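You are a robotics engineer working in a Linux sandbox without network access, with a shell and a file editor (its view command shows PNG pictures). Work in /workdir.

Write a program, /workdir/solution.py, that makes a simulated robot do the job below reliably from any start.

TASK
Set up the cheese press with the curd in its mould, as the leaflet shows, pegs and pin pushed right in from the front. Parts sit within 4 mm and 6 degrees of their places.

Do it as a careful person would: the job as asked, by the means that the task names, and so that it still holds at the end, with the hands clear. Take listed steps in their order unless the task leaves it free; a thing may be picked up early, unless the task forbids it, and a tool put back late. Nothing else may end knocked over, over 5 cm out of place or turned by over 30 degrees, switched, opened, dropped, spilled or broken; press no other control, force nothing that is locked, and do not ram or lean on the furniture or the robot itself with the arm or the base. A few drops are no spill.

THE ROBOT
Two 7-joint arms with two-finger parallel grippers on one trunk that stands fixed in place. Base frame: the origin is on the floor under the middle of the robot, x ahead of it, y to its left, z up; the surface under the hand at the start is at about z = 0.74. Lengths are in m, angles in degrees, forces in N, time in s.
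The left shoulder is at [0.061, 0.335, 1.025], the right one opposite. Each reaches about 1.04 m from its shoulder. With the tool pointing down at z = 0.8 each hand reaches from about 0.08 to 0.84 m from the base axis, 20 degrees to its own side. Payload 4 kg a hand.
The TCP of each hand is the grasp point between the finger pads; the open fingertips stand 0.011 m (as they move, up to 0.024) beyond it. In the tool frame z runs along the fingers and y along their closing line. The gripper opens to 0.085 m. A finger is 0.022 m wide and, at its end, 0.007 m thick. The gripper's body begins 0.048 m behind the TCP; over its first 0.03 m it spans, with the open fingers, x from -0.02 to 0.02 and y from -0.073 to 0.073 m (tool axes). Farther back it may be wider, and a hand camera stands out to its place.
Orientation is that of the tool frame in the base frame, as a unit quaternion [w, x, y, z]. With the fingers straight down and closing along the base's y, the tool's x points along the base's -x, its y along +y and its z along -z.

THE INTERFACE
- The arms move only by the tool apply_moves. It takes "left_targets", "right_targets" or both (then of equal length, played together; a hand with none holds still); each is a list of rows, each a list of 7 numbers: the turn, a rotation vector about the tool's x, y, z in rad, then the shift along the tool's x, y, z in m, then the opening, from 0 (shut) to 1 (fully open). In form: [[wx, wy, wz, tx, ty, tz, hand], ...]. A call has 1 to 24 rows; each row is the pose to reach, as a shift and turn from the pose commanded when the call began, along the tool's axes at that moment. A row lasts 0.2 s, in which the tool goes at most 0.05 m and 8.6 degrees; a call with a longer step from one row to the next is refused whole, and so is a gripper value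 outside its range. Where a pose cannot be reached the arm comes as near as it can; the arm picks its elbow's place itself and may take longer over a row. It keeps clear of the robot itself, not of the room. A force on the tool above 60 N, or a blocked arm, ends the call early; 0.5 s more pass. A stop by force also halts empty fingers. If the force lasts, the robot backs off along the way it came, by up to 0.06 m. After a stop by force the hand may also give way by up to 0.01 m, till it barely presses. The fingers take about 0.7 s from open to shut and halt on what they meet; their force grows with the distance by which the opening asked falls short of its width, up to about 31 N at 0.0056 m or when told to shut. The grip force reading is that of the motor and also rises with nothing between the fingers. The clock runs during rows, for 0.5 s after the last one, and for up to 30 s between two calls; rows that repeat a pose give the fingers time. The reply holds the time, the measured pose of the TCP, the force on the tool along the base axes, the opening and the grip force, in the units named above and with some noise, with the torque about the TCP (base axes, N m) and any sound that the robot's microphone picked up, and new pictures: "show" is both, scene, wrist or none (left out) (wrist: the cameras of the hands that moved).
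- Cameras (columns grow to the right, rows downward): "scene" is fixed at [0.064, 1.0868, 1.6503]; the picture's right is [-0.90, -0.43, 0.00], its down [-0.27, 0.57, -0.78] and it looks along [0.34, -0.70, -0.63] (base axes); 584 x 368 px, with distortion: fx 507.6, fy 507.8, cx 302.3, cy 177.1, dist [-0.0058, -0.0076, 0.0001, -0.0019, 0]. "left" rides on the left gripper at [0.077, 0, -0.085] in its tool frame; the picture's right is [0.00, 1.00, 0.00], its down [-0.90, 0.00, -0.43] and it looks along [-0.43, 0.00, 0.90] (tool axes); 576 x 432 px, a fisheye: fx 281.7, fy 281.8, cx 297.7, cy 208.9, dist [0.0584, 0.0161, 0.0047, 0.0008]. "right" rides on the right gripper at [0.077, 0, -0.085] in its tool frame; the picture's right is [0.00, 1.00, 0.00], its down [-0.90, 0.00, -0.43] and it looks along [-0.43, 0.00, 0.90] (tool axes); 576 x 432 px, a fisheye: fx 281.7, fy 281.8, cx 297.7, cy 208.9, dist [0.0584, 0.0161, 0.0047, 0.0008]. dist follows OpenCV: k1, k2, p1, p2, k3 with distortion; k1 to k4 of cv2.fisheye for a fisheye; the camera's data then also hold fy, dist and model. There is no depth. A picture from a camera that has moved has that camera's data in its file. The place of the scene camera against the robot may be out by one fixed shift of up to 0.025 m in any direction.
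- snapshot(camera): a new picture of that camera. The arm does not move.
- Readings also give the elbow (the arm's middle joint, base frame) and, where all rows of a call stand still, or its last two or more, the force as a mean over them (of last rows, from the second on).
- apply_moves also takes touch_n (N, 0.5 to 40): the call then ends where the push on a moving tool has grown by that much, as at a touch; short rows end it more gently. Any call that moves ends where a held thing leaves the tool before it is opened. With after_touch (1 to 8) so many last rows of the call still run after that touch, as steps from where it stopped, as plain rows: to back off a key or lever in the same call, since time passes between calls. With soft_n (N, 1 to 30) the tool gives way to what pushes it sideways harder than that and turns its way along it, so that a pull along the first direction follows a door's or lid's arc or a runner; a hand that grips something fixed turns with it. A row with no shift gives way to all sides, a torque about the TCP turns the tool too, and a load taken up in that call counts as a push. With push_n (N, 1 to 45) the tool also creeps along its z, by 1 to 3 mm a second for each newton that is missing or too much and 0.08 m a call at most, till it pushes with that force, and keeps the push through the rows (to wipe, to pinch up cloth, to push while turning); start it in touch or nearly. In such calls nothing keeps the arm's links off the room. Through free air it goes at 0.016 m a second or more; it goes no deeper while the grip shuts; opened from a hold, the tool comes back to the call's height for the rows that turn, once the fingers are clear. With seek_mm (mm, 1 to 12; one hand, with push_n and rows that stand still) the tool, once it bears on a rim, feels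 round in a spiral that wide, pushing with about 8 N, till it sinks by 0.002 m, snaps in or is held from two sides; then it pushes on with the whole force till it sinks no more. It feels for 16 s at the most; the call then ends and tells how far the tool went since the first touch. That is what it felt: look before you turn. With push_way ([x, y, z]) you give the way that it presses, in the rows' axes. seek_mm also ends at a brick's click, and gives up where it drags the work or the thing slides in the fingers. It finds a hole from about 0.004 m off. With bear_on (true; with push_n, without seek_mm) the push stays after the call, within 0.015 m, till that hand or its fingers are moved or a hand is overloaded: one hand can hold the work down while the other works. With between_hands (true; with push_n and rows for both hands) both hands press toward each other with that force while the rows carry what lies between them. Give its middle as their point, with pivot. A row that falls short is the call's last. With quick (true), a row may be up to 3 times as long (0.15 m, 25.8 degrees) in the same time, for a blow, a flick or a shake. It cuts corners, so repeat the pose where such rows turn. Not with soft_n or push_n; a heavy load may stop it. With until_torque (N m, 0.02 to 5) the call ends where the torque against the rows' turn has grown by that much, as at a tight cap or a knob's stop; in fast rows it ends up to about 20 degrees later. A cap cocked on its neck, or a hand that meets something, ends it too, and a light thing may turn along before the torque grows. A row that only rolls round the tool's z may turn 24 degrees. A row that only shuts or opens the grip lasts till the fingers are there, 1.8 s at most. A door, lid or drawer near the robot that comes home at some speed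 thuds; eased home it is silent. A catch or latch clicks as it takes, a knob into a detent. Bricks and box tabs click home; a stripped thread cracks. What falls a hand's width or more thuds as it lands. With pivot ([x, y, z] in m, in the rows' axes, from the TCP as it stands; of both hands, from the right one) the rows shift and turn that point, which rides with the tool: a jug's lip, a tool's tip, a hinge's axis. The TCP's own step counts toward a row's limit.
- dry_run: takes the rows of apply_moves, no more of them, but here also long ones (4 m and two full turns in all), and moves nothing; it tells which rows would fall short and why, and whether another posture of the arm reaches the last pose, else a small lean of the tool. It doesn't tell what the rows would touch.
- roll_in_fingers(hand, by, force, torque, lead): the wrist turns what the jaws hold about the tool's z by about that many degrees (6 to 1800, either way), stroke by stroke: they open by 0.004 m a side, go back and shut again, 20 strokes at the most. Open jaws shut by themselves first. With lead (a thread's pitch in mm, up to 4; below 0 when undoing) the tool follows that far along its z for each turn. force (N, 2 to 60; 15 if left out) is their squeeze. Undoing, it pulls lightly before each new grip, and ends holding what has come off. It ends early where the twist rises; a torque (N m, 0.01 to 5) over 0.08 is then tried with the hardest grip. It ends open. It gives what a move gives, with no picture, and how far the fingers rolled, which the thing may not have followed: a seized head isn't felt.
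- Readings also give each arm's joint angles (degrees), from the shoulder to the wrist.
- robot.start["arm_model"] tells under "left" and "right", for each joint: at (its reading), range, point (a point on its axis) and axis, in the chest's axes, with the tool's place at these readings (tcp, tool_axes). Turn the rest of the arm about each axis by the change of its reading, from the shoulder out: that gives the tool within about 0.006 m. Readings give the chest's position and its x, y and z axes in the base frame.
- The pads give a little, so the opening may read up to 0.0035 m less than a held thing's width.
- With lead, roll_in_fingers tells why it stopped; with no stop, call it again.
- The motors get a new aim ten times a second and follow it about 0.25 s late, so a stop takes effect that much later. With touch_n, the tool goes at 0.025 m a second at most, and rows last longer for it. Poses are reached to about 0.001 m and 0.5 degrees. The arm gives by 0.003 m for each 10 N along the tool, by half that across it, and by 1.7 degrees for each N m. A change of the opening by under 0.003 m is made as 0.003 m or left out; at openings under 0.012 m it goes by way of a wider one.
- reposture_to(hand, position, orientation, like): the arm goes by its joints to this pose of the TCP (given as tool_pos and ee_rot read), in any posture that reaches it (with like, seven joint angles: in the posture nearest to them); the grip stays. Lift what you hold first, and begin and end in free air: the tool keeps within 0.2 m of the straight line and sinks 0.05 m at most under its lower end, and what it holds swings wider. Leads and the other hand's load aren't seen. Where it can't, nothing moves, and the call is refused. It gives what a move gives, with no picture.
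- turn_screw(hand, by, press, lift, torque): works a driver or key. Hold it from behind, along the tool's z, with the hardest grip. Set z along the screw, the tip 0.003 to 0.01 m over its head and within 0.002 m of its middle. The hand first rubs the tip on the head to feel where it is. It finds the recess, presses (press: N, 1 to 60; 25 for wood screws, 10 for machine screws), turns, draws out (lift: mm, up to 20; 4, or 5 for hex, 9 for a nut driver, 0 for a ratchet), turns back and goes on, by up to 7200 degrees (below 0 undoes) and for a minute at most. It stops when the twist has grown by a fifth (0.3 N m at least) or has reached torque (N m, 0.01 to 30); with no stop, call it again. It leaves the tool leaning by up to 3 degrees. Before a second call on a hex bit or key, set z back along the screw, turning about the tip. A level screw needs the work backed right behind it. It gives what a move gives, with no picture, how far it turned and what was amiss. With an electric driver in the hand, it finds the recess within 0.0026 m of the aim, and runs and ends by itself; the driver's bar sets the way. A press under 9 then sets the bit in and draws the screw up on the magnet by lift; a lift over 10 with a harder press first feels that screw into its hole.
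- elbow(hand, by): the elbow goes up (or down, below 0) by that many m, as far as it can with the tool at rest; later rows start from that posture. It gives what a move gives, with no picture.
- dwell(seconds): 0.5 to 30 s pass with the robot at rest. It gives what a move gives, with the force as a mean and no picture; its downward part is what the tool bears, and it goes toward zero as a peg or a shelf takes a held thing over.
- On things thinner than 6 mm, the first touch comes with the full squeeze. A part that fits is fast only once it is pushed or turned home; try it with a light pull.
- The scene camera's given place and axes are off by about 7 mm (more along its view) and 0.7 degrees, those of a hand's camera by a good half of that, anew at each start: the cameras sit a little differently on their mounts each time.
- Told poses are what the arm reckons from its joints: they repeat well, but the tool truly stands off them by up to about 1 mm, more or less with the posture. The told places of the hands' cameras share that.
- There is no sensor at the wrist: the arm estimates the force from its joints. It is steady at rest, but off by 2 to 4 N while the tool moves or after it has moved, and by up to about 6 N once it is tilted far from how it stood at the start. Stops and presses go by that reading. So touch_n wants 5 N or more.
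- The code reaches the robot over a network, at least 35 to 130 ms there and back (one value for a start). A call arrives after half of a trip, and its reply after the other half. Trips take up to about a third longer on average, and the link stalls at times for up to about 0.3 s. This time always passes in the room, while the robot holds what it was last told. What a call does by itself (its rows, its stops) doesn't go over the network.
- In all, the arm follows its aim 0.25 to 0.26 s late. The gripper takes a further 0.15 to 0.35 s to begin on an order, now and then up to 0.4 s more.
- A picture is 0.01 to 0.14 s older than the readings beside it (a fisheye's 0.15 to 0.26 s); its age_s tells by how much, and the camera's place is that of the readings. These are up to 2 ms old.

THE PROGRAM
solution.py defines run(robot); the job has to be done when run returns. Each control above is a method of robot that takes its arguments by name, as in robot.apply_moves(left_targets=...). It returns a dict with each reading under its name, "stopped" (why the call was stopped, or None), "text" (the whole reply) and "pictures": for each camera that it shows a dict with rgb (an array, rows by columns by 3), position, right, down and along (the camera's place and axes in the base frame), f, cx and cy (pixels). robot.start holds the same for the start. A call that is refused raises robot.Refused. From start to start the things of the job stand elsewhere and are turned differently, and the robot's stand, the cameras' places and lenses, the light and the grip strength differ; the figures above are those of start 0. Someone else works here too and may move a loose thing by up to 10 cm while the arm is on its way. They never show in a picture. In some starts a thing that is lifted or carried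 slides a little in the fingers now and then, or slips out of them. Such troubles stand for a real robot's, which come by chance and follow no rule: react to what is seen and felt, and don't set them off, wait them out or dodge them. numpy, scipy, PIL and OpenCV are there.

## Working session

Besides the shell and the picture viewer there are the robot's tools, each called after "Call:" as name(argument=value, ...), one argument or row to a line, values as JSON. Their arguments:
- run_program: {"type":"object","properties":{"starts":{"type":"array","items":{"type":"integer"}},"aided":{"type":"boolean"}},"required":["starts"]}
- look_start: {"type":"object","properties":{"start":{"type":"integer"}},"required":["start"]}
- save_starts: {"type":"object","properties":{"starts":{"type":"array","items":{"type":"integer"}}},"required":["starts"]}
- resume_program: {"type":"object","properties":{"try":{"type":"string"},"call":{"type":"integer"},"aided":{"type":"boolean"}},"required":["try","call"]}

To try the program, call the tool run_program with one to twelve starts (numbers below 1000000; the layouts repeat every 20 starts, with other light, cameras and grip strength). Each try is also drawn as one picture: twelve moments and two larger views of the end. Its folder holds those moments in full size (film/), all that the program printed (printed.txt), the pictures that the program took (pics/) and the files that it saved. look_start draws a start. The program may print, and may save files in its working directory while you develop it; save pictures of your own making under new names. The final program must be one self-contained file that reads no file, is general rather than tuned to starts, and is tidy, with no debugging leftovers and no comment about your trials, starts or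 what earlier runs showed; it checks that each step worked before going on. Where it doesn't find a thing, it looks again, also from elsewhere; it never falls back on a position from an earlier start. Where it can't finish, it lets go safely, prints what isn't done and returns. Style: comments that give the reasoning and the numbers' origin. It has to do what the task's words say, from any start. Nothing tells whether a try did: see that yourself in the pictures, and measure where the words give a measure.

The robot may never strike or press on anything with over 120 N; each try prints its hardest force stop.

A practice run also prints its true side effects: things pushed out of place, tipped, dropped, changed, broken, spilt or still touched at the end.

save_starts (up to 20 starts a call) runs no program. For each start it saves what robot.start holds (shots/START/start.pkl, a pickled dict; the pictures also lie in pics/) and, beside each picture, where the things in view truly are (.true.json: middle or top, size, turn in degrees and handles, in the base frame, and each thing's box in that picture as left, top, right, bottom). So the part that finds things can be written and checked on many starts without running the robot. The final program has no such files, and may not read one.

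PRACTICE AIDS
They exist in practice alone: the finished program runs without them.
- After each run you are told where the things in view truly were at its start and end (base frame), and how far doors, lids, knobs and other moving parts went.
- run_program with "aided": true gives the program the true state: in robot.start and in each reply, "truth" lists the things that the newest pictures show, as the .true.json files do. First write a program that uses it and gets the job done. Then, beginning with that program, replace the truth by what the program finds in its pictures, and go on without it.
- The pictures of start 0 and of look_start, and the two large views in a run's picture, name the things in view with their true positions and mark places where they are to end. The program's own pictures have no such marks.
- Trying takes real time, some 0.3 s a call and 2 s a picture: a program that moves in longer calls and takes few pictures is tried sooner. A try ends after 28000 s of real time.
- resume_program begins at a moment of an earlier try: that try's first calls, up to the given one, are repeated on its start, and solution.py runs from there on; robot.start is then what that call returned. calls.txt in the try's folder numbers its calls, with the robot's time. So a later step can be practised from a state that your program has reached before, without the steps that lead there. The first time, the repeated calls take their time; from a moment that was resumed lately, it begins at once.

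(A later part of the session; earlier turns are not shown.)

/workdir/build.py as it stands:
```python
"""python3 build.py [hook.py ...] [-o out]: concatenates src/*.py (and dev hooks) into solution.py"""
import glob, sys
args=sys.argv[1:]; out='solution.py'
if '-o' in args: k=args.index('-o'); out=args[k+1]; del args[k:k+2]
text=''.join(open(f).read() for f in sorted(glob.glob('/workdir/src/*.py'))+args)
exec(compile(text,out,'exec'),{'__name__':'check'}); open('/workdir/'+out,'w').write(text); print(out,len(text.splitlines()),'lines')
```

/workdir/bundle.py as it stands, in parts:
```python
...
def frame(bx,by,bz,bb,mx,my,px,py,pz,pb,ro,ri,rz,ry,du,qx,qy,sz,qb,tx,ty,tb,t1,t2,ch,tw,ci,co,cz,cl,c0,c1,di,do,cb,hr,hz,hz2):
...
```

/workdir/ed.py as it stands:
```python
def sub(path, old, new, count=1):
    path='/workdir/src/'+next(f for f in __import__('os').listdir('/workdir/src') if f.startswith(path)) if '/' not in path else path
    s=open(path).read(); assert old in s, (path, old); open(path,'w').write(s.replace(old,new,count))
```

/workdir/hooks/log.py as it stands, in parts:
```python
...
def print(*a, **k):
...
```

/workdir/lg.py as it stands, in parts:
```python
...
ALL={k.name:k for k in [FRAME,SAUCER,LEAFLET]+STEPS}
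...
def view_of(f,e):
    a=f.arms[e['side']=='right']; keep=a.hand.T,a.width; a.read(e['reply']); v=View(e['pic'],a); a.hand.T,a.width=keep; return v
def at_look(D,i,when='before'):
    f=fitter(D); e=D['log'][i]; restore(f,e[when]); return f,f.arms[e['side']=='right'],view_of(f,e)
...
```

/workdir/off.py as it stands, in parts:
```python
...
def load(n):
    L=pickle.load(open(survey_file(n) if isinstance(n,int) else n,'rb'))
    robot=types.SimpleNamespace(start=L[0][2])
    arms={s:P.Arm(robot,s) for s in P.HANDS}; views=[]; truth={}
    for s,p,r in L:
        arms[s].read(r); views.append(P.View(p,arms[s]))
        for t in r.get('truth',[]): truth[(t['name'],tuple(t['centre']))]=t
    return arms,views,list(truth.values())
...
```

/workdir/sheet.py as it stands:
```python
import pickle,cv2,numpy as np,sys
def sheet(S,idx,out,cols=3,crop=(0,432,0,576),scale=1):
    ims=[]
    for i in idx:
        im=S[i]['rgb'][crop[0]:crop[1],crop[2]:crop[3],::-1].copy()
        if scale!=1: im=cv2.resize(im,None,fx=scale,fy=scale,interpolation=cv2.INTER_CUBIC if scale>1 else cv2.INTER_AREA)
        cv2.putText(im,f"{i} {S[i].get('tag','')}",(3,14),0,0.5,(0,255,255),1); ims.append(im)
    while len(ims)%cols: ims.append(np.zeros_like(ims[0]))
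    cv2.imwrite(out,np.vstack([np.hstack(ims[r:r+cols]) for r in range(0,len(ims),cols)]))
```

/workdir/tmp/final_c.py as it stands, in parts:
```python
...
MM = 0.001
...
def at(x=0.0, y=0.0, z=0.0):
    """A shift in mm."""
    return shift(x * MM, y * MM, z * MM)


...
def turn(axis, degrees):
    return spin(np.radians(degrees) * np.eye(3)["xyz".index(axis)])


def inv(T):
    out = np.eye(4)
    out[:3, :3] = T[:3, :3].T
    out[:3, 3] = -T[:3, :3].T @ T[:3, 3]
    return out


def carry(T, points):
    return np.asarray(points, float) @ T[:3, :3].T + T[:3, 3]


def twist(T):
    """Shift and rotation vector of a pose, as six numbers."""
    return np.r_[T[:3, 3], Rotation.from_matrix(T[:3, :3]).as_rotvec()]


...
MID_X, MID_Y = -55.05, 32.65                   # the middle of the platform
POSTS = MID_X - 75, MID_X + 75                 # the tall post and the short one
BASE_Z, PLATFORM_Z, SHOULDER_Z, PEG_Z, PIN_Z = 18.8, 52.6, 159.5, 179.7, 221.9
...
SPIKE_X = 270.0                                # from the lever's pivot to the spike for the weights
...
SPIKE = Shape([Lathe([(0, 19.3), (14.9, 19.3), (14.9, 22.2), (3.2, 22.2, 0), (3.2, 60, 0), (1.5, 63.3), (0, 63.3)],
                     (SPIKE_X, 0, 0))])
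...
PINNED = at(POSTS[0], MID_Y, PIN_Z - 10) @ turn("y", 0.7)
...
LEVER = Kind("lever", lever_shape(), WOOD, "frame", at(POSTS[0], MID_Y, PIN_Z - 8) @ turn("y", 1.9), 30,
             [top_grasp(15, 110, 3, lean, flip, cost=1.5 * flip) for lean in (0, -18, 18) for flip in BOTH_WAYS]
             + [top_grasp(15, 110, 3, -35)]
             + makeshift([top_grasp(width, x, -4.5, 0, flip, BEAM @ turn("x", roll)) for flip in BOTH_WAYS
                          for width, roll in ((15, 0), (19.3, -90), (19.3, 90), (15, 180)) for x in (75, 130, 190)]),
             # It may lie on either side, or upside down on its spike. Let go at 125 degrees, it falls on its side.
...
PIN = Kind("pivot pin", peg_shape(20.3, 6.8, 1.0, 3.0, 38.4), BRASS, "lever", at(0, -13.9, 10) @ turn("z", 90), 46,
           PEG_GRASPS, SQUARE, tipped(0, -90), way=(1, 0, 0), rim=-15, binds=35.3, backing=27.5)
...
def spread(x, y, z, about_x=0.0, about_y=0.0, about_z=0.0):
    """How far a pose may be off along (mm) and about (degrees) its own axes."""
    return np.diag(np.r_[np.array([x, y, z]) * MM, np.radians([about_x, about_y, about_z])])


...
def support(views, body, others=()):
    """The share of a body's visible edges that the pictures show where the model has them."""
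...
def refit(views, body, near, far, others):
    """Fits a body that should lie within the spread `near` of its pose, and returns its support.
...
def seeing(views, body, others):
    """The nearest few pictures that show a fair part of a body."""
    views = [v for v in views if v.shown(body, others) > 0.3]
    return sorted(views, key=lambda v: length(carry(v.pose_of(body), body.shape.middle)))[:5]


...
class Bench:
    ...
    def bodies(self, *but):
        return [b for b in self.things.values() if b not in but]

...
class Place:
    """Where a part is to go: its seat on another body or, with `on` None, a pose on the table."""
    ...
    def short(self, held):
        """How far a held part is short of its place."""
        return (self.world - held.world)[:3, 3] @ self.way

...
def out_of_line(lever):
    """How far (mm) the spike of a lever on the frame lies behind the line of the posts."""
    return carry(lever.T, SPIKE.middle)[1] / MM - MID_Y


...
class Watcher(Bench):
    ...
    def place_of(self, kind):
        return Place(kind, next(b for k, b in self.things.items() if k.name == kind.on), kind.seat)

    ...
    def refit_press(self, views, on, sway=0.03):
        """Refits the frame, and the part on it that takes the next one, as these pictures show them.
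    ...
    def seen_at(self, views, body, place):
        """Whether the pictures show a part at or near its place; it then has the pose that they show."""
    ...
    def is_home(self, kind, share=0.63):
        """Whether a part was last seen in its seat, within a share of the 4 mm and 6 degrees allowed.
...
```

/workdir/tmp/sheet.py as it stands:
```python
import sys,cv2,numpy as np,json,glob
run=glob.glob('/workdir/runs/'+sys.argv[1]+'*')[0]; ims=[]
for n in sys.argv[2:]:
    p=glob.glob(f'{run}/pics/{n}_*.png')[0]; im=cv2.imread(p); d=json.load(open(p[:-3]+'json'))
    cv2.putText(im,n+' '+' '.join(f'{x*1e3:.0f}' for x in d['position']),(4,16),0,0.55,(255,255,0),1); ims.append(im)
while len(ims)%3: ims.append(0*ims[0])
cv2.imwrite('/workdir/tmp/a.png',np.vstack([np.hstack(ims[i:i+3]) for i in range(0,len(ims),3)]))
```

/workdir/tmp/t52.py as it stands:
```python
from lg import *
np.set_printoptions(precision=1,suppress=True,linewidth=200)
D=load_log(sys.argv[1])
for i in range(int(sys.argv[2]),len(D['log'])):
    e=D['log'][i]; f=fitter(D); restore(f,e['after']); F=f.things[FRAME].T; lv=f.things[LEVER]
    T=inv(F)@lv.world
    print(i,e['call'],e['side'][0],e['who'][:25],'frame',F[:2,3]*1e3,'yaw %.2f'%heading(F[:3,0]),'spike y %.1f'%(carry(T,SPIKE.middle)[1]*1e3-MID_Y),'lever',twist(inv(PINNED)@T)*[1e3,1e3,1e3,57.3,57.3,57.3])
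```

View /workdir/tmp/a.png

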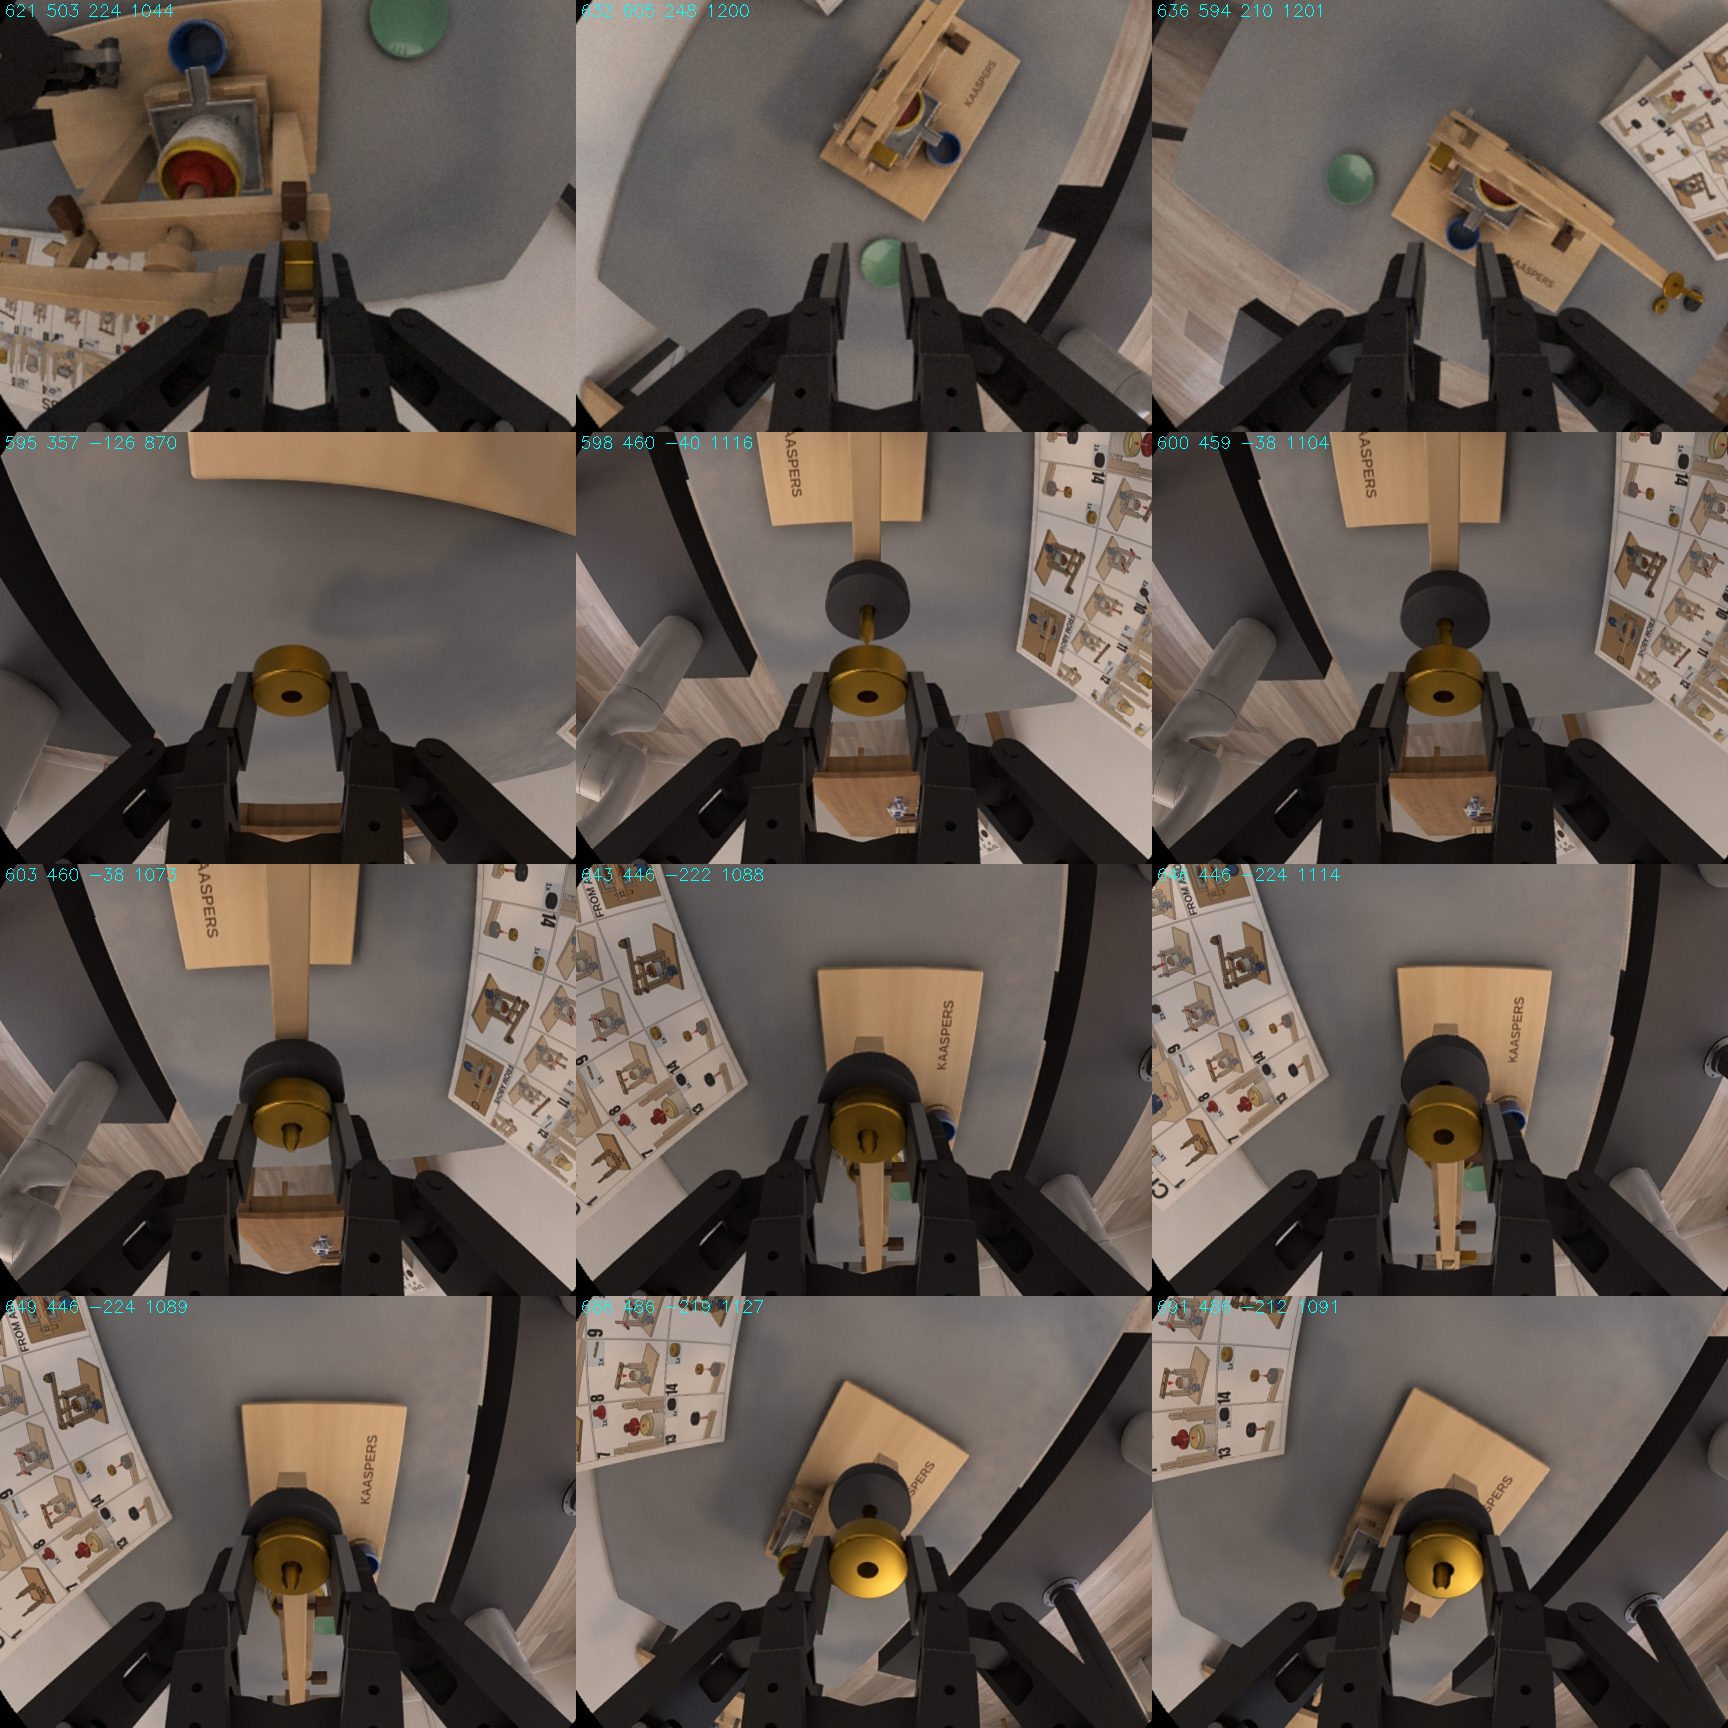

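```bash
cd /workdir; export OMP_NUM_THREADS=1 OPENBLAS_NUM_THREADS=1 PYTHONPATH=$PYTHONPATH:/workdir:/workdir/tmp
cat > tmp/t56.py <<'E'
from lg import *
np.set_printoptions(precision=1,suppress=True,linewidth=200)
seat=np.array([SPIKE_X,0,38])*MM; res=[]
for r in sorted(glob.glob('/workdir/runs/0[56]*/log.pkl'))[int(sys.argv[1])::2]:
    D=pickle.load(open(r,'rb')); L=D['log']
    idx=[i for i,e in enumerate(L) if 'weight' in e['step'] and e['who'].startswith(('sight','confirm')) and 'after' in e and 'lever' in e['after']['things'] and e['after']['things']['lever'][1]=='frame']
    if len(idx)<6: continue
    for p in D['start']['pictures'].values(): p['rgb']=cv2.imdecode(p['rgb'],1)
    T=L[idx[0]]['before']['things']['lever'][0]; old=[]; new=[]
    for i in idx[:14]:
        L[i]['pic']['rgb']=cv2.imdecode(L[i]['pic']['rgb'],1)
        f,a,v=at_look(D,i,'after'); lv=f.things[LEVER]
        old.append((carry(lv.T,seat)-carry(PINNED,seat))*1e3)
        lv.T=PINNED@turn('z',np.degrees((carry(T,SPIKE.middle)[1]/MM-MID_Y)/SPIKE_X))
        refit([v],lv,spread(1,0.25,0.5,0.3,0.15,0.5),spread(0,0,0,0,0,1.5) if seeing([v],lv,()) else None,f.bodies(lv)); T=lv.T
        new.append((carry(lv.T,seat)-carry(PINNED,seat))*1e3)
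    old,new=np.array(old),np.array(new)
    print(r.split('/')[-2],'old',old.min(0),old.max(0),'new',new.min(0),new.max(0),flush=True)
E
(timeout 200 python3 tmp/t56.py 0 > tmp/o0.txt 2>&1 &  timeout 200 python3 tmp/t56.py 1 > tmp/o1.txt 2>&1; wait); cat tmp/o0.txt tmp/o1.txt; python3 tmp/sheet.py 066_start202 827 829 832 834 837 862 865 894 897
```

```text
057_start103 old [ 1.2 -1.2 -3. ] [ 2.6 -0.6 -0.9] new [-0.2 -1.2 -0. ] [ 0.7 -0.4  0.1]
057_start106 old [-0.7 -0.2 -2.7] [ 0.6  0.5 -0.9] new [-0.4  0.1 -0.4] [1.  1.1 0. ]
057_start114 old [-0.5  0.  -8.8] [ 8.5  1.  -2.6] new [-0.5  0.3 -0.4] [0.7 1.  0.2]
059_start153 old [ 0.5 -0.2 -1.6] [1.2 0.5 0.4] new [-0.  -0.2 -0. ] [0.4 0.6 0.1]
063_start171 old [-1.4  1.7 -6.7] [0.2 2.4 0.2] new [ 0.1  0.9 -0.3] [0.6 2.3 0. ]
063_start190 old [ 0.3 -0.6 -2.3] [ 0.8 -0.3 -1.1] new [-0.5 -0.4 -0.2] [ 0.4 -0.2  0. ]
065_start171 old [-0.3 -1.9 -3.1] [ 0.2 -0.7 -2.1] new [ 0.3 -1.8 -0.2] [ 0.6 -0.7  0.1]
050_start83 old [-0.1  0.1 -7.5] [3.  1.1 5.6] new [-0.2  1.  -0.1] [1.2 1.6 0.1]
050_start89 old [ 0.4 -1.1 -3.9] [ 0.7 -0.4 -3.4] new [-0.3 -1.1 -0.2] [ 1.2 -0.5  0.1]
051_start87 old [ -7.1   0.  -24.5] [ 1.4  1.1 -4.7] new [-0.4 -0.  -0.3] [0.8 0.9 0.2]
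057_start101 old [ 0.4  4.3 -3.1] [ 1.2  4.7 -2. ] new [ 0.2  4.4 -0.5] [ 1.1  4.9 -0. ]
057_start104 old [-0.3  5.4 -3.1] [-0.   5.9 -1.4] new [ 0.1  5.6 -0.4] [ 0.4  6.1 -0. ]
057_start111 old [ 0.1 -0.5 -2.6] [ 0.9 -0.  -1.8] new [-0.6 -0.3 -0.4] [ 1.   0.2 -0. ]
059_start150 old [ 0.7 -0.5 -1.3] [ 1.2 -0.1  0. ] new [-0.  -0.4 -0. ] [ 0.6 -0.1  0.2]
059_start170 old [ 0.8 -1.3 -2.7] [ 1.4 -1.  -1.4] new [-0.3 -1.  -0. ] [ 0.3 -0.8  0.2]
063_start175 old [ 0.2 -0.3 -3.4] [ 1.9  0.8 -1.8] new [-0.3  0.1 -0.2] [0.9 1.4 0.5]
```

View /workdir/tmp/a.png

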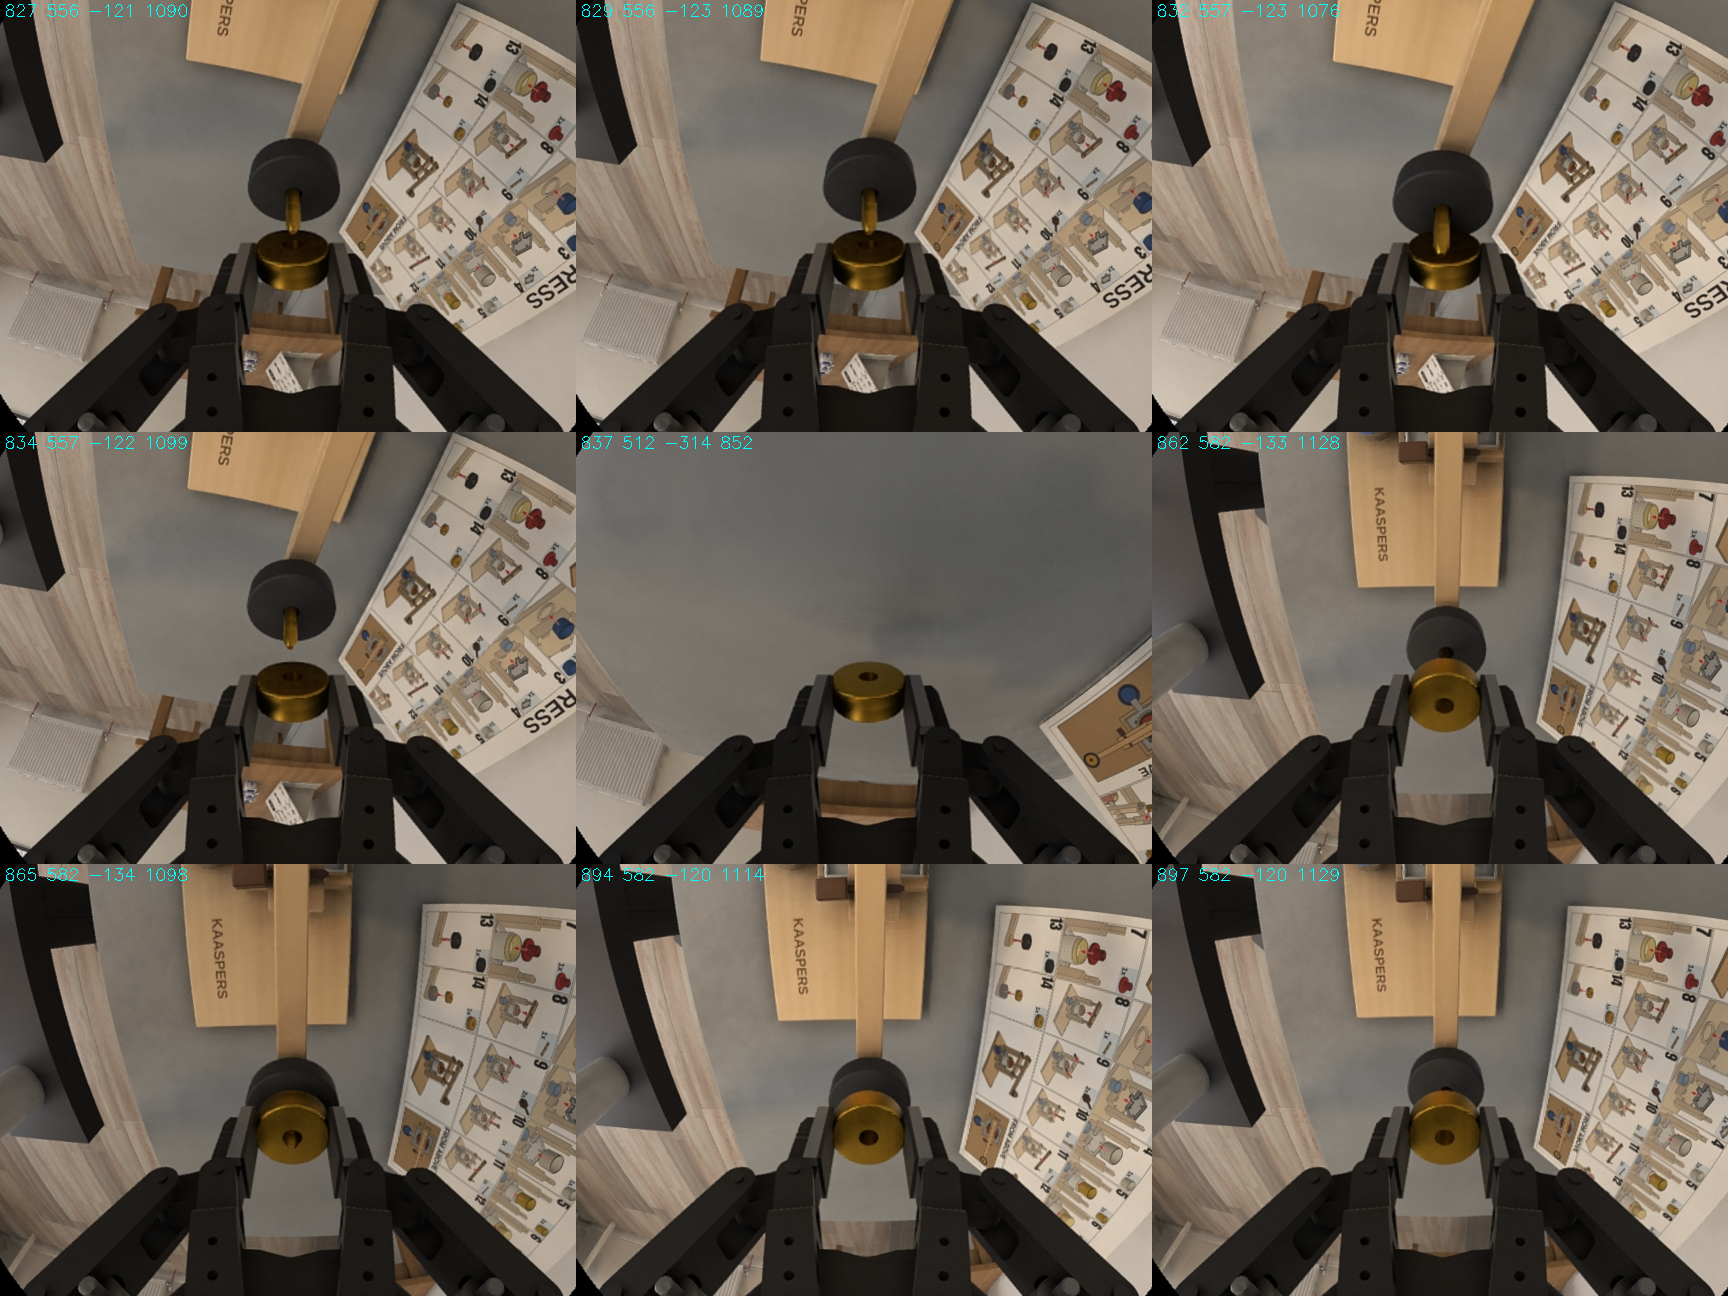

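```bash
cd /workdir; export OMP_NUM_THREADS=1 OPENBLAS_NUM_THREADS=1 PYTHONPATH=$PYTHONPATH:/workdir:/workdir/tmp
cat > tmp/e61.py <<'E'
from ed import sub
sub('b','''PINNED = at(POSTS[0], MID_Y, PIN_Z - 10) @ turn("y", 0.7)''','''PINNED = at(POSTS[0], MID_Y, PIN_Z - 10) @ turn("y", 1.05)''')
sub('f','''        self.things = {}
''','''        self.things, self.fitted = {}, set()
''')
sub('g','''def rolling(T, grasp):''','''def pinned(offset):
    """The pose of the pinned lever when its spike is `offset` mm out of line."""
    return PINNED @ turn("z", np.degrees(offset / SPIKE_X))


def rolling(T, grasp):''')
sub('h','''        if on is not frame:
            doubt = spread(*on.kind.play[:5], 0 if on.kind.round else on.kind.play[5])
            # Until it is pinned, the lever is nearly balanced and easily pushed out of place.
            loose = on.kind is LEVER and seeing(views, on, ())
            refit(views, on, doubt, spread(12, 1, 10, 0, 4, 1) if loose else None, self.bodies(on))
''','''        if on is frame:
            return
        near, far = spread(*on.kind.play[:5], 0 if on.kind.round else on.kind.play[5]), None
        if on.kind is LEVER and PIN in self.fitted:    # it can only swing; a freer fit drifts as the weights hide it
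            on.T, near, far = pinned(out_of_line(on)), spread(1, 0.25, 0.5, 0.3, 0.15, 0.5), spread(0, 0, 0, 0, 0, 1.5)
        elif on.kind is LEVER:                         # it is nearly balanced, and easily pushed out of place
            far = spread(12, 1, 10, 0, 4, 1)
        refit(views, on, near, far if seeing(views, on, ()) else None, self.bodies(on))
''')
sub('h','''        start, end = (frame.world @ PINNED @ turn("z", np.degrees(offset / SPIKE_X)) @ grasp.T
                      for offset in (out_of_line(lever), aim))
''','''        start, end = (frame.world @ pinned(offset) @ grasp.T for offset in (out_of_line(lever), aim))
''')
sub('h','''range(3 if self.is_home(PIN, 1) else 0)''','''range(3 if PIN in self.fitted else 0)''')
sub('h','''            if self.is_home(kind, share):
                return
''','''            if self.is_home(kind, share):
                self.fitted.add(kind)
                return
''')
E
python3 tmp/e61.py; cat off.py | head -20; python3 build.py -o tmp/final_d.py; awk 'length>120' tmp/final_d.py
cat > tmp/t57.py <<'E'
from lg import *
np.set_printoptions(precision=1,suppress=True,linewidth=200)
assert 'pinned' in globals()
for r in sorted(glob.glob('/workdir/runs/0[56]*/log.pkl'))[int(sys.argv[1])::2]:
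    D=pickle.load(open(r,'rb')); L=D['log']
    idx=[i for i,e in enumerate(L) if 'weight' in e['step'] and e['who'].startswith(('sight','confirm')) and 'after' in e and 'lever' in e['after']['things'] and e['after']['things']['lever'][1]=='frame']
    if len(idx)<6: continue
    for p in D['start']['pictures'].values(): p['rgb']=cv2.imdecode(p['rgb'],1)
    T=L[idx[0]]['before']['things']['lever'][0]; out=[]
    for i in idx[:14]:
        e=L[i]; e['pic']['rgb']=cv2.imdecode(e['pic']['rgb'],1); kind=ALL[e['step']]
        f,a,v=at_look(D,i,'after'); lv=f.things[LEVER]; f.fitted.add(PIN); b=f.things.get(kind)
        if not b: continue
        old=f.place_of(kind).short(b)*1e3; lv.T=T
        if e['who'].startswith('confirm'):
            if b.parent is not lv: continue
            pl=Place(kind,lv,kind.seat); ok=f.seen_at([v],b,pl)
            out.append(f"{e['step'][0]} {'ok' if ok else 'NOT'} {'home' if f.is_home(kind) else 'OFF'}{(b.T-kind.seat)[:3,3]*1e3} y{out_of_line(lv):.1f} |")
        else:
            f.refit_press([v],lv)
            if e['who'].startswith('sight<slide') and old<30: out.append(f"in {old:.1f}>{f.place_of(kind).short(b)*1e3:.1f}")
        T=lv.T
    print(r.split('/')[-2],*out,flush=True)
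E
(timeout 200 python3 tmp/t57.py 0 > tmp/o0.txt 2>&1 &  timeout 200 python3 tmp/t57.py 1 > tmp/o1.txt 2>&1; wait); cat tmp/o0.txt tmp/o1.txt
```

```text
"""offline access to saved views"""
import pickle,glob,re,types,sys,time
import numpy as np, cv2
np.set_printoptions(precision=4,suppress=True,linewidth=200)
def source():
    return ''.join(open(f).read() for f in sorted(glob.glob('/workdir/src/*.py')))
open('/workdir/tmp/prog.py','w').write(source()); sys.path.insert(0,'/workdir/tmp')
import prog as P
def survey_file(n):
    return sorted(glob.glob(f'/workdir/runs/0*_start{n}/survey.pkl'))[-1]
def load(n):
    L=pickle.load(open(survey_file(n) if isinstance(n,int) else n,'rb'))
    robot=types.SimpleNamespace(start=L[0][2])
    arms={s:P.Arm(robot,s) for s in P.HANDS}; views=[]; truth={}
    for s,p,r in L:
        arms[s].read(r); views.append(P.View(p,arms[s]))
        for t in r.get('truth',[]): truth[(t['name'],tuple(t['centre']))]=t
    return arms,views,list(truth.values())
def grid(ims,cols,out):
    ims=list(ims)
tmp/final_d.py 2112 lines
057_start103 in 1.3>1.5 l ok home[0.7 0.5 0.4] y-1.1 | in 0.8>-0.3 s ok home[1.7 0.3 0.6] y-1.4 |
057_start106 in 0.9>0.5 l ok home[-0.6  0.7  0.2] y-0.3 | in 0.6>0.3 s ok home[0.1 0.1 0.1] y0.5 |
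057_start114 in 6.2>0.0 in 5.7>-0.5 in 6.3>-0.7 in 6.1>-0.6 in 1.0>-0.1 l ok home[ 0.2 -0.4 -0.5] y0.9 |
059_start153 in 1.0>3.0 l ok home[-0.2 -0.  -0.1] y0.3 | in 1.2>1.2 s ok OFF[ 3.7 -0.8 -4.6] y0.4 |
063_start171 in 1.2>0.7 l ok home[0.2 1.  0.3] y1.6 | in 7.5>2.4 in 4.3>-0.5 s ok home[-0.   0.8  0.4] y1.3 |
063_start190 in -0.1>0.1 l ok home[-0.4 -0.6 -0.2] y-0.3 | in 1.0>1.1 s ok home[-0.1 -0.3  0.1] y-0.1 |
065_start171 in 0.8>0.3 l ok home[0.1 0.6 0.4] y-1.3 | in 1.8>0.4 s ok home[0.7 0.2 0.1] y-1.5 |
050_start83 in 7.3>2.2 in 4.1>-1.0 l ok home[1.6 0.5 0.1] y0.9 | in 1.3>-1.8 l ok home[-0.  -0.8 -0.3] y1.4 |
050_start89 in 1.5>-0.4 l ok home[-0.3  0.4 -0.5] y-0.5 | in 1.7>-0.0 s ok home[0.5 0.2 0.6] y-0.7 |
051_start87 in 7.2>-3.4 in 19.3>-3.6 in 4.3>-3.5 l ok OFF[ 2.1  0.3 -3.3] y0.8 | in 1.4>-1.6 s ok OFF[ 0.4  0.7 -1.7] y0.6 |
057_start101 in 0.8>0.3 l ok home[ 0.1  0.4 -0.2] y4.7 | in 0.9>0.4 s ok OFF[-0.1  0.9 -1.1] y4.3 |
057_start104 in 0.4>0.4 l ok home[-0.1  0.4 -0.4] y5.8 | in 1.2>0.6 s ok home[ 0.4  0.3 -0.2] y5.9 |
057_start111 in 0.2>0.2 l ok home[0.2 0.4 0.3] y-0.3 | in 1.3>1.0 s ok home[-0.1  0.1  0.1] y-0.3 |
059_start150 in -0.1>0.6 l ok home[ 0.4  0.2 -0.3] y-0.3 | in 0.9>2.2 s ok home[ 0.6 -1.   0.1] y-0.0 |
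059_start170 in 0.2>-0.3 l ok home[-0.3  0.3 -0. ] y-1.2 |
063_start175 in 0.5>0.6 l ok home[ 1.1  0.6 -0.6] y0.1 | in 1.7>-0.2 s ok OFF[ 0.5 -3.2 -4.9] y0.3 |
```

```bash
cd /workdir; export OMP_NUM_THREADS=1 OPENBLAS_NUM_THREADS=1 PYTHONPATH=$PYTHONPATH:/workdir:/workdir/tmp
for r in 051_start87 059_start153 057_start101; do grep -A2 "^\[large" runs/$r/story.txt | cut -c1-520; done
cat > tmp/t58.py <<'E'
from lg import *
np.set_printoptions(precision=1,suppress=True,linewidth=200)
six=lambda T: twist(T)*[1e3,1e3,1e3,57.3,57.3,57.3]
for r in sorted(glob.glob('/workdir/runs/0[456]*/log.pkl'))[int(sys.argv[1])::2]:
    D=pickle.load(open(r,'rb')); L=D['log']
    idx=[i for i,e in enumerate(L) if 'weight' in e['step'] and e['who'].startswith('confirm') and 'after' in e and e['after']['things'].get(e['step'],(0,0))[1]=='lever']
    if not idx: continue
    for p in D['start']['pictures'].values(): p['rgb']=cv2.imdecode(p['rgb'],1)
    for i in idx:
        js=[i]+[j for j in (i+1,i+2) if j<len(L) and L[j]['who'].startswith('look_at<confirm')]
        for j in js: L[j]['pic']['rgb']=cv2.imdecode(L[j]['pic']['rgb'],1)
        kind=ALL[L[i]['step']]; out=[]; bad=False
        for n in sorted({1,len(js)}):
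            f,a,v=at_look(D,i,'before'); f.fitted.add(PIN); b=f.things[kind]; vs=[view_of(f,L[j]) for j in js[:n]]
            ok=f.seen_at(vs,b,f.place_of(kind)); h=f.is_home(kind); bad|=not(ok and h) or n>1
            out.append(f"{n}v {'ok' if ok else 'NOT'} {'home' if h else 'OFF'}{six(inv(kind.seat)@b.T)}{support(vs,b,f.bodies(b)):.2f}")
        print(r.split('/')[-2],i,kind.name[0],*out,flush=True) if bad else print('.',end='')
E
(timeout 200 python3 tmp/t58.py 0 > tmp/o0.txt 2>&1 &  timeout 200 python3 tmp/t58.py 1 > tmp/o1.txt 2>&1; wait); cat tmp/o0.txt tmp/o1.txt
```

```text
[large weight c584 L137] r1 DROP[ 316.1 -282.5  953.2] Trying again: the right arm was stopped on its way: the held thing left the tool.
L140hold(0 0 0 -0.1 0 0)0.06 Trying again: the large weight has slipped out of the fingers.
SEARCH@L141 found[ 317.8 -280.3  748.1]tilt0 r1 in-NOT:7.2 L154hold(0.1 -0.1 -0.1 -0.1 -0.2 0)0.44 in-NOT:19.3 L155hold(0.1 -0.1 -0.2 -0.1 -0.2 0)0.43 in:4.4 seen-NOT(6.3 0.6 5.0 2.5 4.4 0)0.31/0.64 seen(-0.5 0.9 0.7 0 -0.2 0)0.80/0.53 
[large weight c541 L114] l0 in:1.0 seen(-0.3 0 -0.3 0.1 0.1 0)0.68/0.63 
[small weight c567 L121] r0 UNWINDl[ 85. -12. 107.]>[-22.   5.  12.] in:1.2 seen(2.6 -0.7 -3.3 0.6 -5.0 0)0.63/0.87 seen(0 -0.9 -0.2 -0.1 0 0)0.63/0.85 The press is set up.

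[large weight c657 L157] r0 DROP[ 565.7 -237.8 1025.9] Trying again: the right arm was stopped on its way: the held thing left the tool.
L160hold(0 0 0 0 0 0)0.11 Trying again: the large weight has slipped out of the fingers.
SEARCH@L161 found[ 560.8 -284.6  747.9]tilt0 r0 in:0.8 seen(-0.1 -0.4 -0.2 0.2 0.2 0)0.73/0.45 
040_start1 65 l 1v NOT home[-0.5  0.  -0.1 -0.  -0.   0. ]0.04 3v NOT home[ 0.2 -0.3 -0.1  0.1  0.   0. ]0.08
...043_start23 121 s 1v ok home[ 0.4 -0.1  0.3 -0.   0.1  0. ]0.58 3v ok home[ 0.5 -0.3  0.  -0.1 -0.1  0. ]0.66
.043_start29 133 s 1v ok OFF[ 0.5  0.4  2.6 -0.5  3.4  0. ]0.77 3v ok home[ 0.2  0.2  0.5 -0.1 -0.2  0. ]0.71
.....047_start50 23 s 1v ok OFF[ 3.3  0.8 -0.2  5.2 -3.5 -0. ]0.68
...............059_start153 127 s 1v ok OFF[ 3.6 -0.8 -4.5  0.4 -5.4 -0. ]0.69 3v ok home[ 0.4 -0.9 -0.3 -0.1  0.1  0. ]0.63
..063_start171 168 s 1v ok home[-0.   0.7  0.4 -0.2  0.4  0. ]0.61 3v ok home[-0.3  0.4 -0.5  0.1 -0.1  0. ]0.64
.063_start190 149 s 1v ok OFF[ 0.8  0.7 -0.   4.5 -5.5 -0. ]0.73 3v ok home[-0.1 -0.2  0.1 -0.  -0.1  0. ]0.64
....043_start27 124 l 1v ok home[-0.4 -0.3  0.   0.   0.1  0. ]0.74 3v ok home[-0.5 -0.3 -0.7 -0.1  0.2  0. ]0.76
043_start27 133 s 1v ok home[ 0.9  0.   0.1 -0.2  0.3  0. ]0.66 3v ok home[ 1.  -0.1 -0.  -0.2  0.4  0. ]0.77
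.....045_start56 152 s 1v ok OFF[1.3 0.2 3.2 2.5 3.5 0. ]0.80 2v ok home[ 1.3 -0.3  0.1 -0.1  0.2  0. ]0.64
.....049_start68 181 s 1v ok OFF[ 0.4 -0.9 -2.5 -3.4  2.8 -0. ]0.55
..050_start83 159 l 1v ok home[ 1.6  0.7  0.1 -0.3 -0.   0. ]0.69 3v ok home[ 0.7  0.4 -0.5 -0.2  0.2  0. ]0.79
.050_start83 184 s 1v ok home[ 1.5 -0.1  0.1 -0.2  0.4  0. ]0.69 3v ok home[ 1.  -0.1 -0.4  0.   0.2  0. ]0.70
.050_start89 156 s 1v ok home[ 0.5  0.2  0.6 -0.1  0.2  0. ]0.70 3v ok home[ 0.9  0.1  0.5 -0.1  0.1  0. ]0.73
051_start87 157 l 1v ok OFF[ 2.1  0.3 -3.3  0.3  0.7 -0. ]0.72 3v ok OFF[ 2.   0.5 -3.  -0.   0.6  0. ]0.78
051_start87 174 s 1v ok OFF[ 0.3  0.5 -1.6 -0.6  5.  -0. ]0.68
.057_start101 178 s 1v ok OFF[ 0.1  0.7 -1.  -1.   3.7  0. ]0.68
........063_start175 147 s 1v ok OFF[ 0.3 -3.  -4.8 -4.5  2.   0. ]0.69
```

```bash
cd /workdir; export OMP_NUM_THREADS=1 OPENBLAS_NUM_THREADS=1 PYTHONPATH=$PYTHONPATH:/workdir:/workdir/tmp
grep -v "^$" runs/051_start87/story.txt | sed -n '/^\[plunger/,$p' | cut -c1-420; python3 tmp/t52.py 051_start87 126 | cut -c1-150 | awk 'NR%2'; python3 lg.py 051_start87 135 136 157 158 159 174 -s 1.04
```

```text
[plunger c351 L85] l3 in:0.0 seen(0.1 -1.1 -0.1 1.0 0 -0.1)0.65/0.76 r6 L93SLID(0 -0.3 1.8 -0.2 0 0.1)0.61 in:-1.1 seen(-0.2 0.5 -0.4 -0.3 -0.1 0)0.72/0.75 
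[lever c404 L98] l0 DROP[ 373.5  110.6 1024.3] Trying again: the left arm was stopped on its way: the held thing left the tool.
L101hold(0.1 0 0 0 0 0)0.10 Trying again: the lever has slipped out of the fingers.
SEARCH@L102 found[272.9  48.7 781. ]tilt8 r0 in:1.3 seen(-1.0 0 -0.1 0 0 0.2)0.73/0.45 
[pivot pin c461 L113] r11 DROP[ 487.4 -170.4 1030.2] Trying again: the right arm was stopped on its way: the held thing left the tool.
L116hold(0 0 0 0 0 0.1)0.04 Trying again: the pivot pin has slipped out of the fingers.
SEARCH@L117 found[ 480.3 -178.3  746.7]tilt0 r8 in:0.0 seen(-0.5 0 -0.1 0 0 0.1)0.57/0.53 l1 L129hold(0 0 0 -0.1 0 -0.2)0.45 hold[ 45.4 -48.6]21deg F[ 4.9 -4.  47.1] push:-0.2 frame(-0.2 0 0.2 0 0 0) seen(-1.8 0.4 -0.3 0 0.1 -0.1)0.63/0.61 
[large weight c584 L137] r1 DROP[ 316.1 -282.5  953.2] Trying again: the right arm was stopped on its way: the held thing left the tool.
L140hold(0 0 0 -0.1 0 0)0.06 Trying again: the large weight has slipped out of the fingers.
SEARCH@L141 found[ 317.8 -280.3  748.1]tilt0 r1 in-NOT:7.2 L154hold(0.1 -0.1 -0.1 -0.1 -0.2 0)0.44 in-NOT:19.3 L155hold(0.1 -0.1 -0.2 -0.1 -0.2 0)0.43 in:4.4 seen-NOT(6.3 0.6 5.0 2.5 4.4 0)0.31/0.64 seen(-0.5 0.9 0.7 0 -0.2 0)0.80/0.53 
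[small weight c661 L160] l2 DROP[ 355.7 -187.1 1012.6] Trying again: the left arm was stopped on its way: the held thing left the tool.
L163hold(0 0 0 0 0 0)0.05 Trying again: the small weight has slipped out of the fingers.
SEARCH@L164 found[ 357.1 -187.   746.8]tilt0 l2 in:1.4 seen(0.1 0.7 0.1 0 0.1 0)0.56/0.87 The press is set up.
[end call 721 1475s]
126 510 r confirm<put<advance<_few frame [437.1  43.8] yaw -86.92 spike y 1.4 lever [-0.8 -0.1  2.4  0.1  0.8  0.3]
128 520 l take<_dtake<advance<_few frame [437.1  43.8] yaw -86.92 spike y 1.4 lever [-0.8 -0.1  2.4  0.1  0.8  0.3]
130 529 l sight<bring<put frame [437.6  43.7] yaw -86.89 spike y 1.0 lever [-1.  -0.1  2.2  0.2  0.9  0.3]
132 551 l push_in<_dpush<<genexpr>< frame [437.6  43.7] yaw -86.87 spike y 0.0 lever [ 0.   0.  -0.   0.  -0.4  0. ]
134 569 l push_in<_dpush<<genexpr>< frame [437.4  43.9] yaw -86.84 spike y 0.0 lever [-0.   0.  -0.  -0.  -0.4 -0. ]
136 584 l confirm<put<advance<_few frame [437.9  44. ] yaw -86.84 spike y -2.3 lever [ 0.4  0.   1.3  0.   0.3 -0.5]
138 594 r take<_dtake<advance<_few frame [437.9  44. ] yaw -86.84 spike y -2.3 lever [ 0.4  0.   1.3  0.   0.3 -0.5]
140 602 r set_down<advance<_few<fit frame [437.9  44. ] yaw -86.84 spike y -2.3 lever [ 0.4  0.   1.3  0.   0.3 -0.5]
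142 609 r look_at<<lambda><search<_ frame [436.9  43.7] yaw -86.87 spike y -0.5 lever [ 0.7  0.1  1.3  0.1  0.5 -0.1]
144 616 r look_at<search<_dsearch<a frame [436.9  43.9] yaw -86.88 spike y -0.5 lever [ 0.7  0.1  1.3  0.1  0.5 -0.1]
146 623 r take<_dtake<advance<_few frame [436.9  43.9] yaw -86.88 spike y -0.5 lever [ 0.7  0.1  1.3  0.1  0.5 -0.1]
148 630 r sight<bring<put frame [436.5  43.4] yaw -86.89 spike y 0.5 lever [-0.8  0.8 -1.6  0.1  4.4 -0.1]
150 634 r sight<line_up<slide_in frame [436.6  43.6] yaw -86.90 spike y 0.4 lever [-0.7  0.8 -1.6  0.1  4.4 -0.1]
152 640 r sight<line_up<slide_in frame [436.6  43.3] yaw -86.91 spike y 0.4 lever [-0.9  0.5  2.2  0.1  5.3  0. ]
154 645 r sight<slide_in<_dinsert frame [436.6  43.6] yaw -86.93 spike y 0.4 lever [-0.8  0.5  2.2  0.1  5.3 -0. ]
156 651 r sight<slide_in<_dinsert frame [437.   43.6] yaw -86.94 spike y 1.0 lever [-9.2  0.7 12.1  0.1  4.1  0.1]
158 658 r look_at<confirm<put<advan frame [436.8  43.4] yaw -86.94 spike y 1.1 lever [-9.2  0.7 12.1  0.1  4.2  0.1]
160 668 l hover<take<_dtake frame [436.8  43.6] yaw -86.95 spike y 0.2 lever [ 1.6  0.6  3.  -0.   1.5 -0.1]
162 675 l take<_dtake<advance<_few frame [436.8  43.6] yaw -86.95 spike y 0.2 lever [ 1.6  0.6  3.  -0.   1.5 -0.1]
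164 684 r look_at<<lambda><search<_ frame [436.8  43.6] yaw -86.95 spike y 0.2 lever [ 1.6  0.6  3.  -0.   1.5 -0.1]
166 690 r look_at<search<_dsearch<a frame [436.7  43.4] yaw -86.96 spike y 0.1 lever [ 0.9  0.6  3.  -0.   1.4 -0.1]
168 700 l hover<take<_dtake frame [436.8  43.7] yaw -86.93 spike y 0.1 lever [ 0.9  0.6  3.  -0.   1.4 -0.1]
170 707 l take<_dtake<advance<_few frame [436.8  43.7] yaw -86.93 spike y 0.1 lever [ 0.9  0.6  3.  -0.   1.4 -0.1]
172 713 l sight<line_up<slide_in frame [436.9  44.1] yaw -86.89 spike y 0.3 lever [ 0.2  0.6  3.1 -0.1  1.4 -0.1]
174 719 l confirm<put<advance<_few frame [436.7  44.3] yaw -86.87 spike y 0.2 lever [ 0.3  0.6  3.  -0.1  1.4 -0.1]
```

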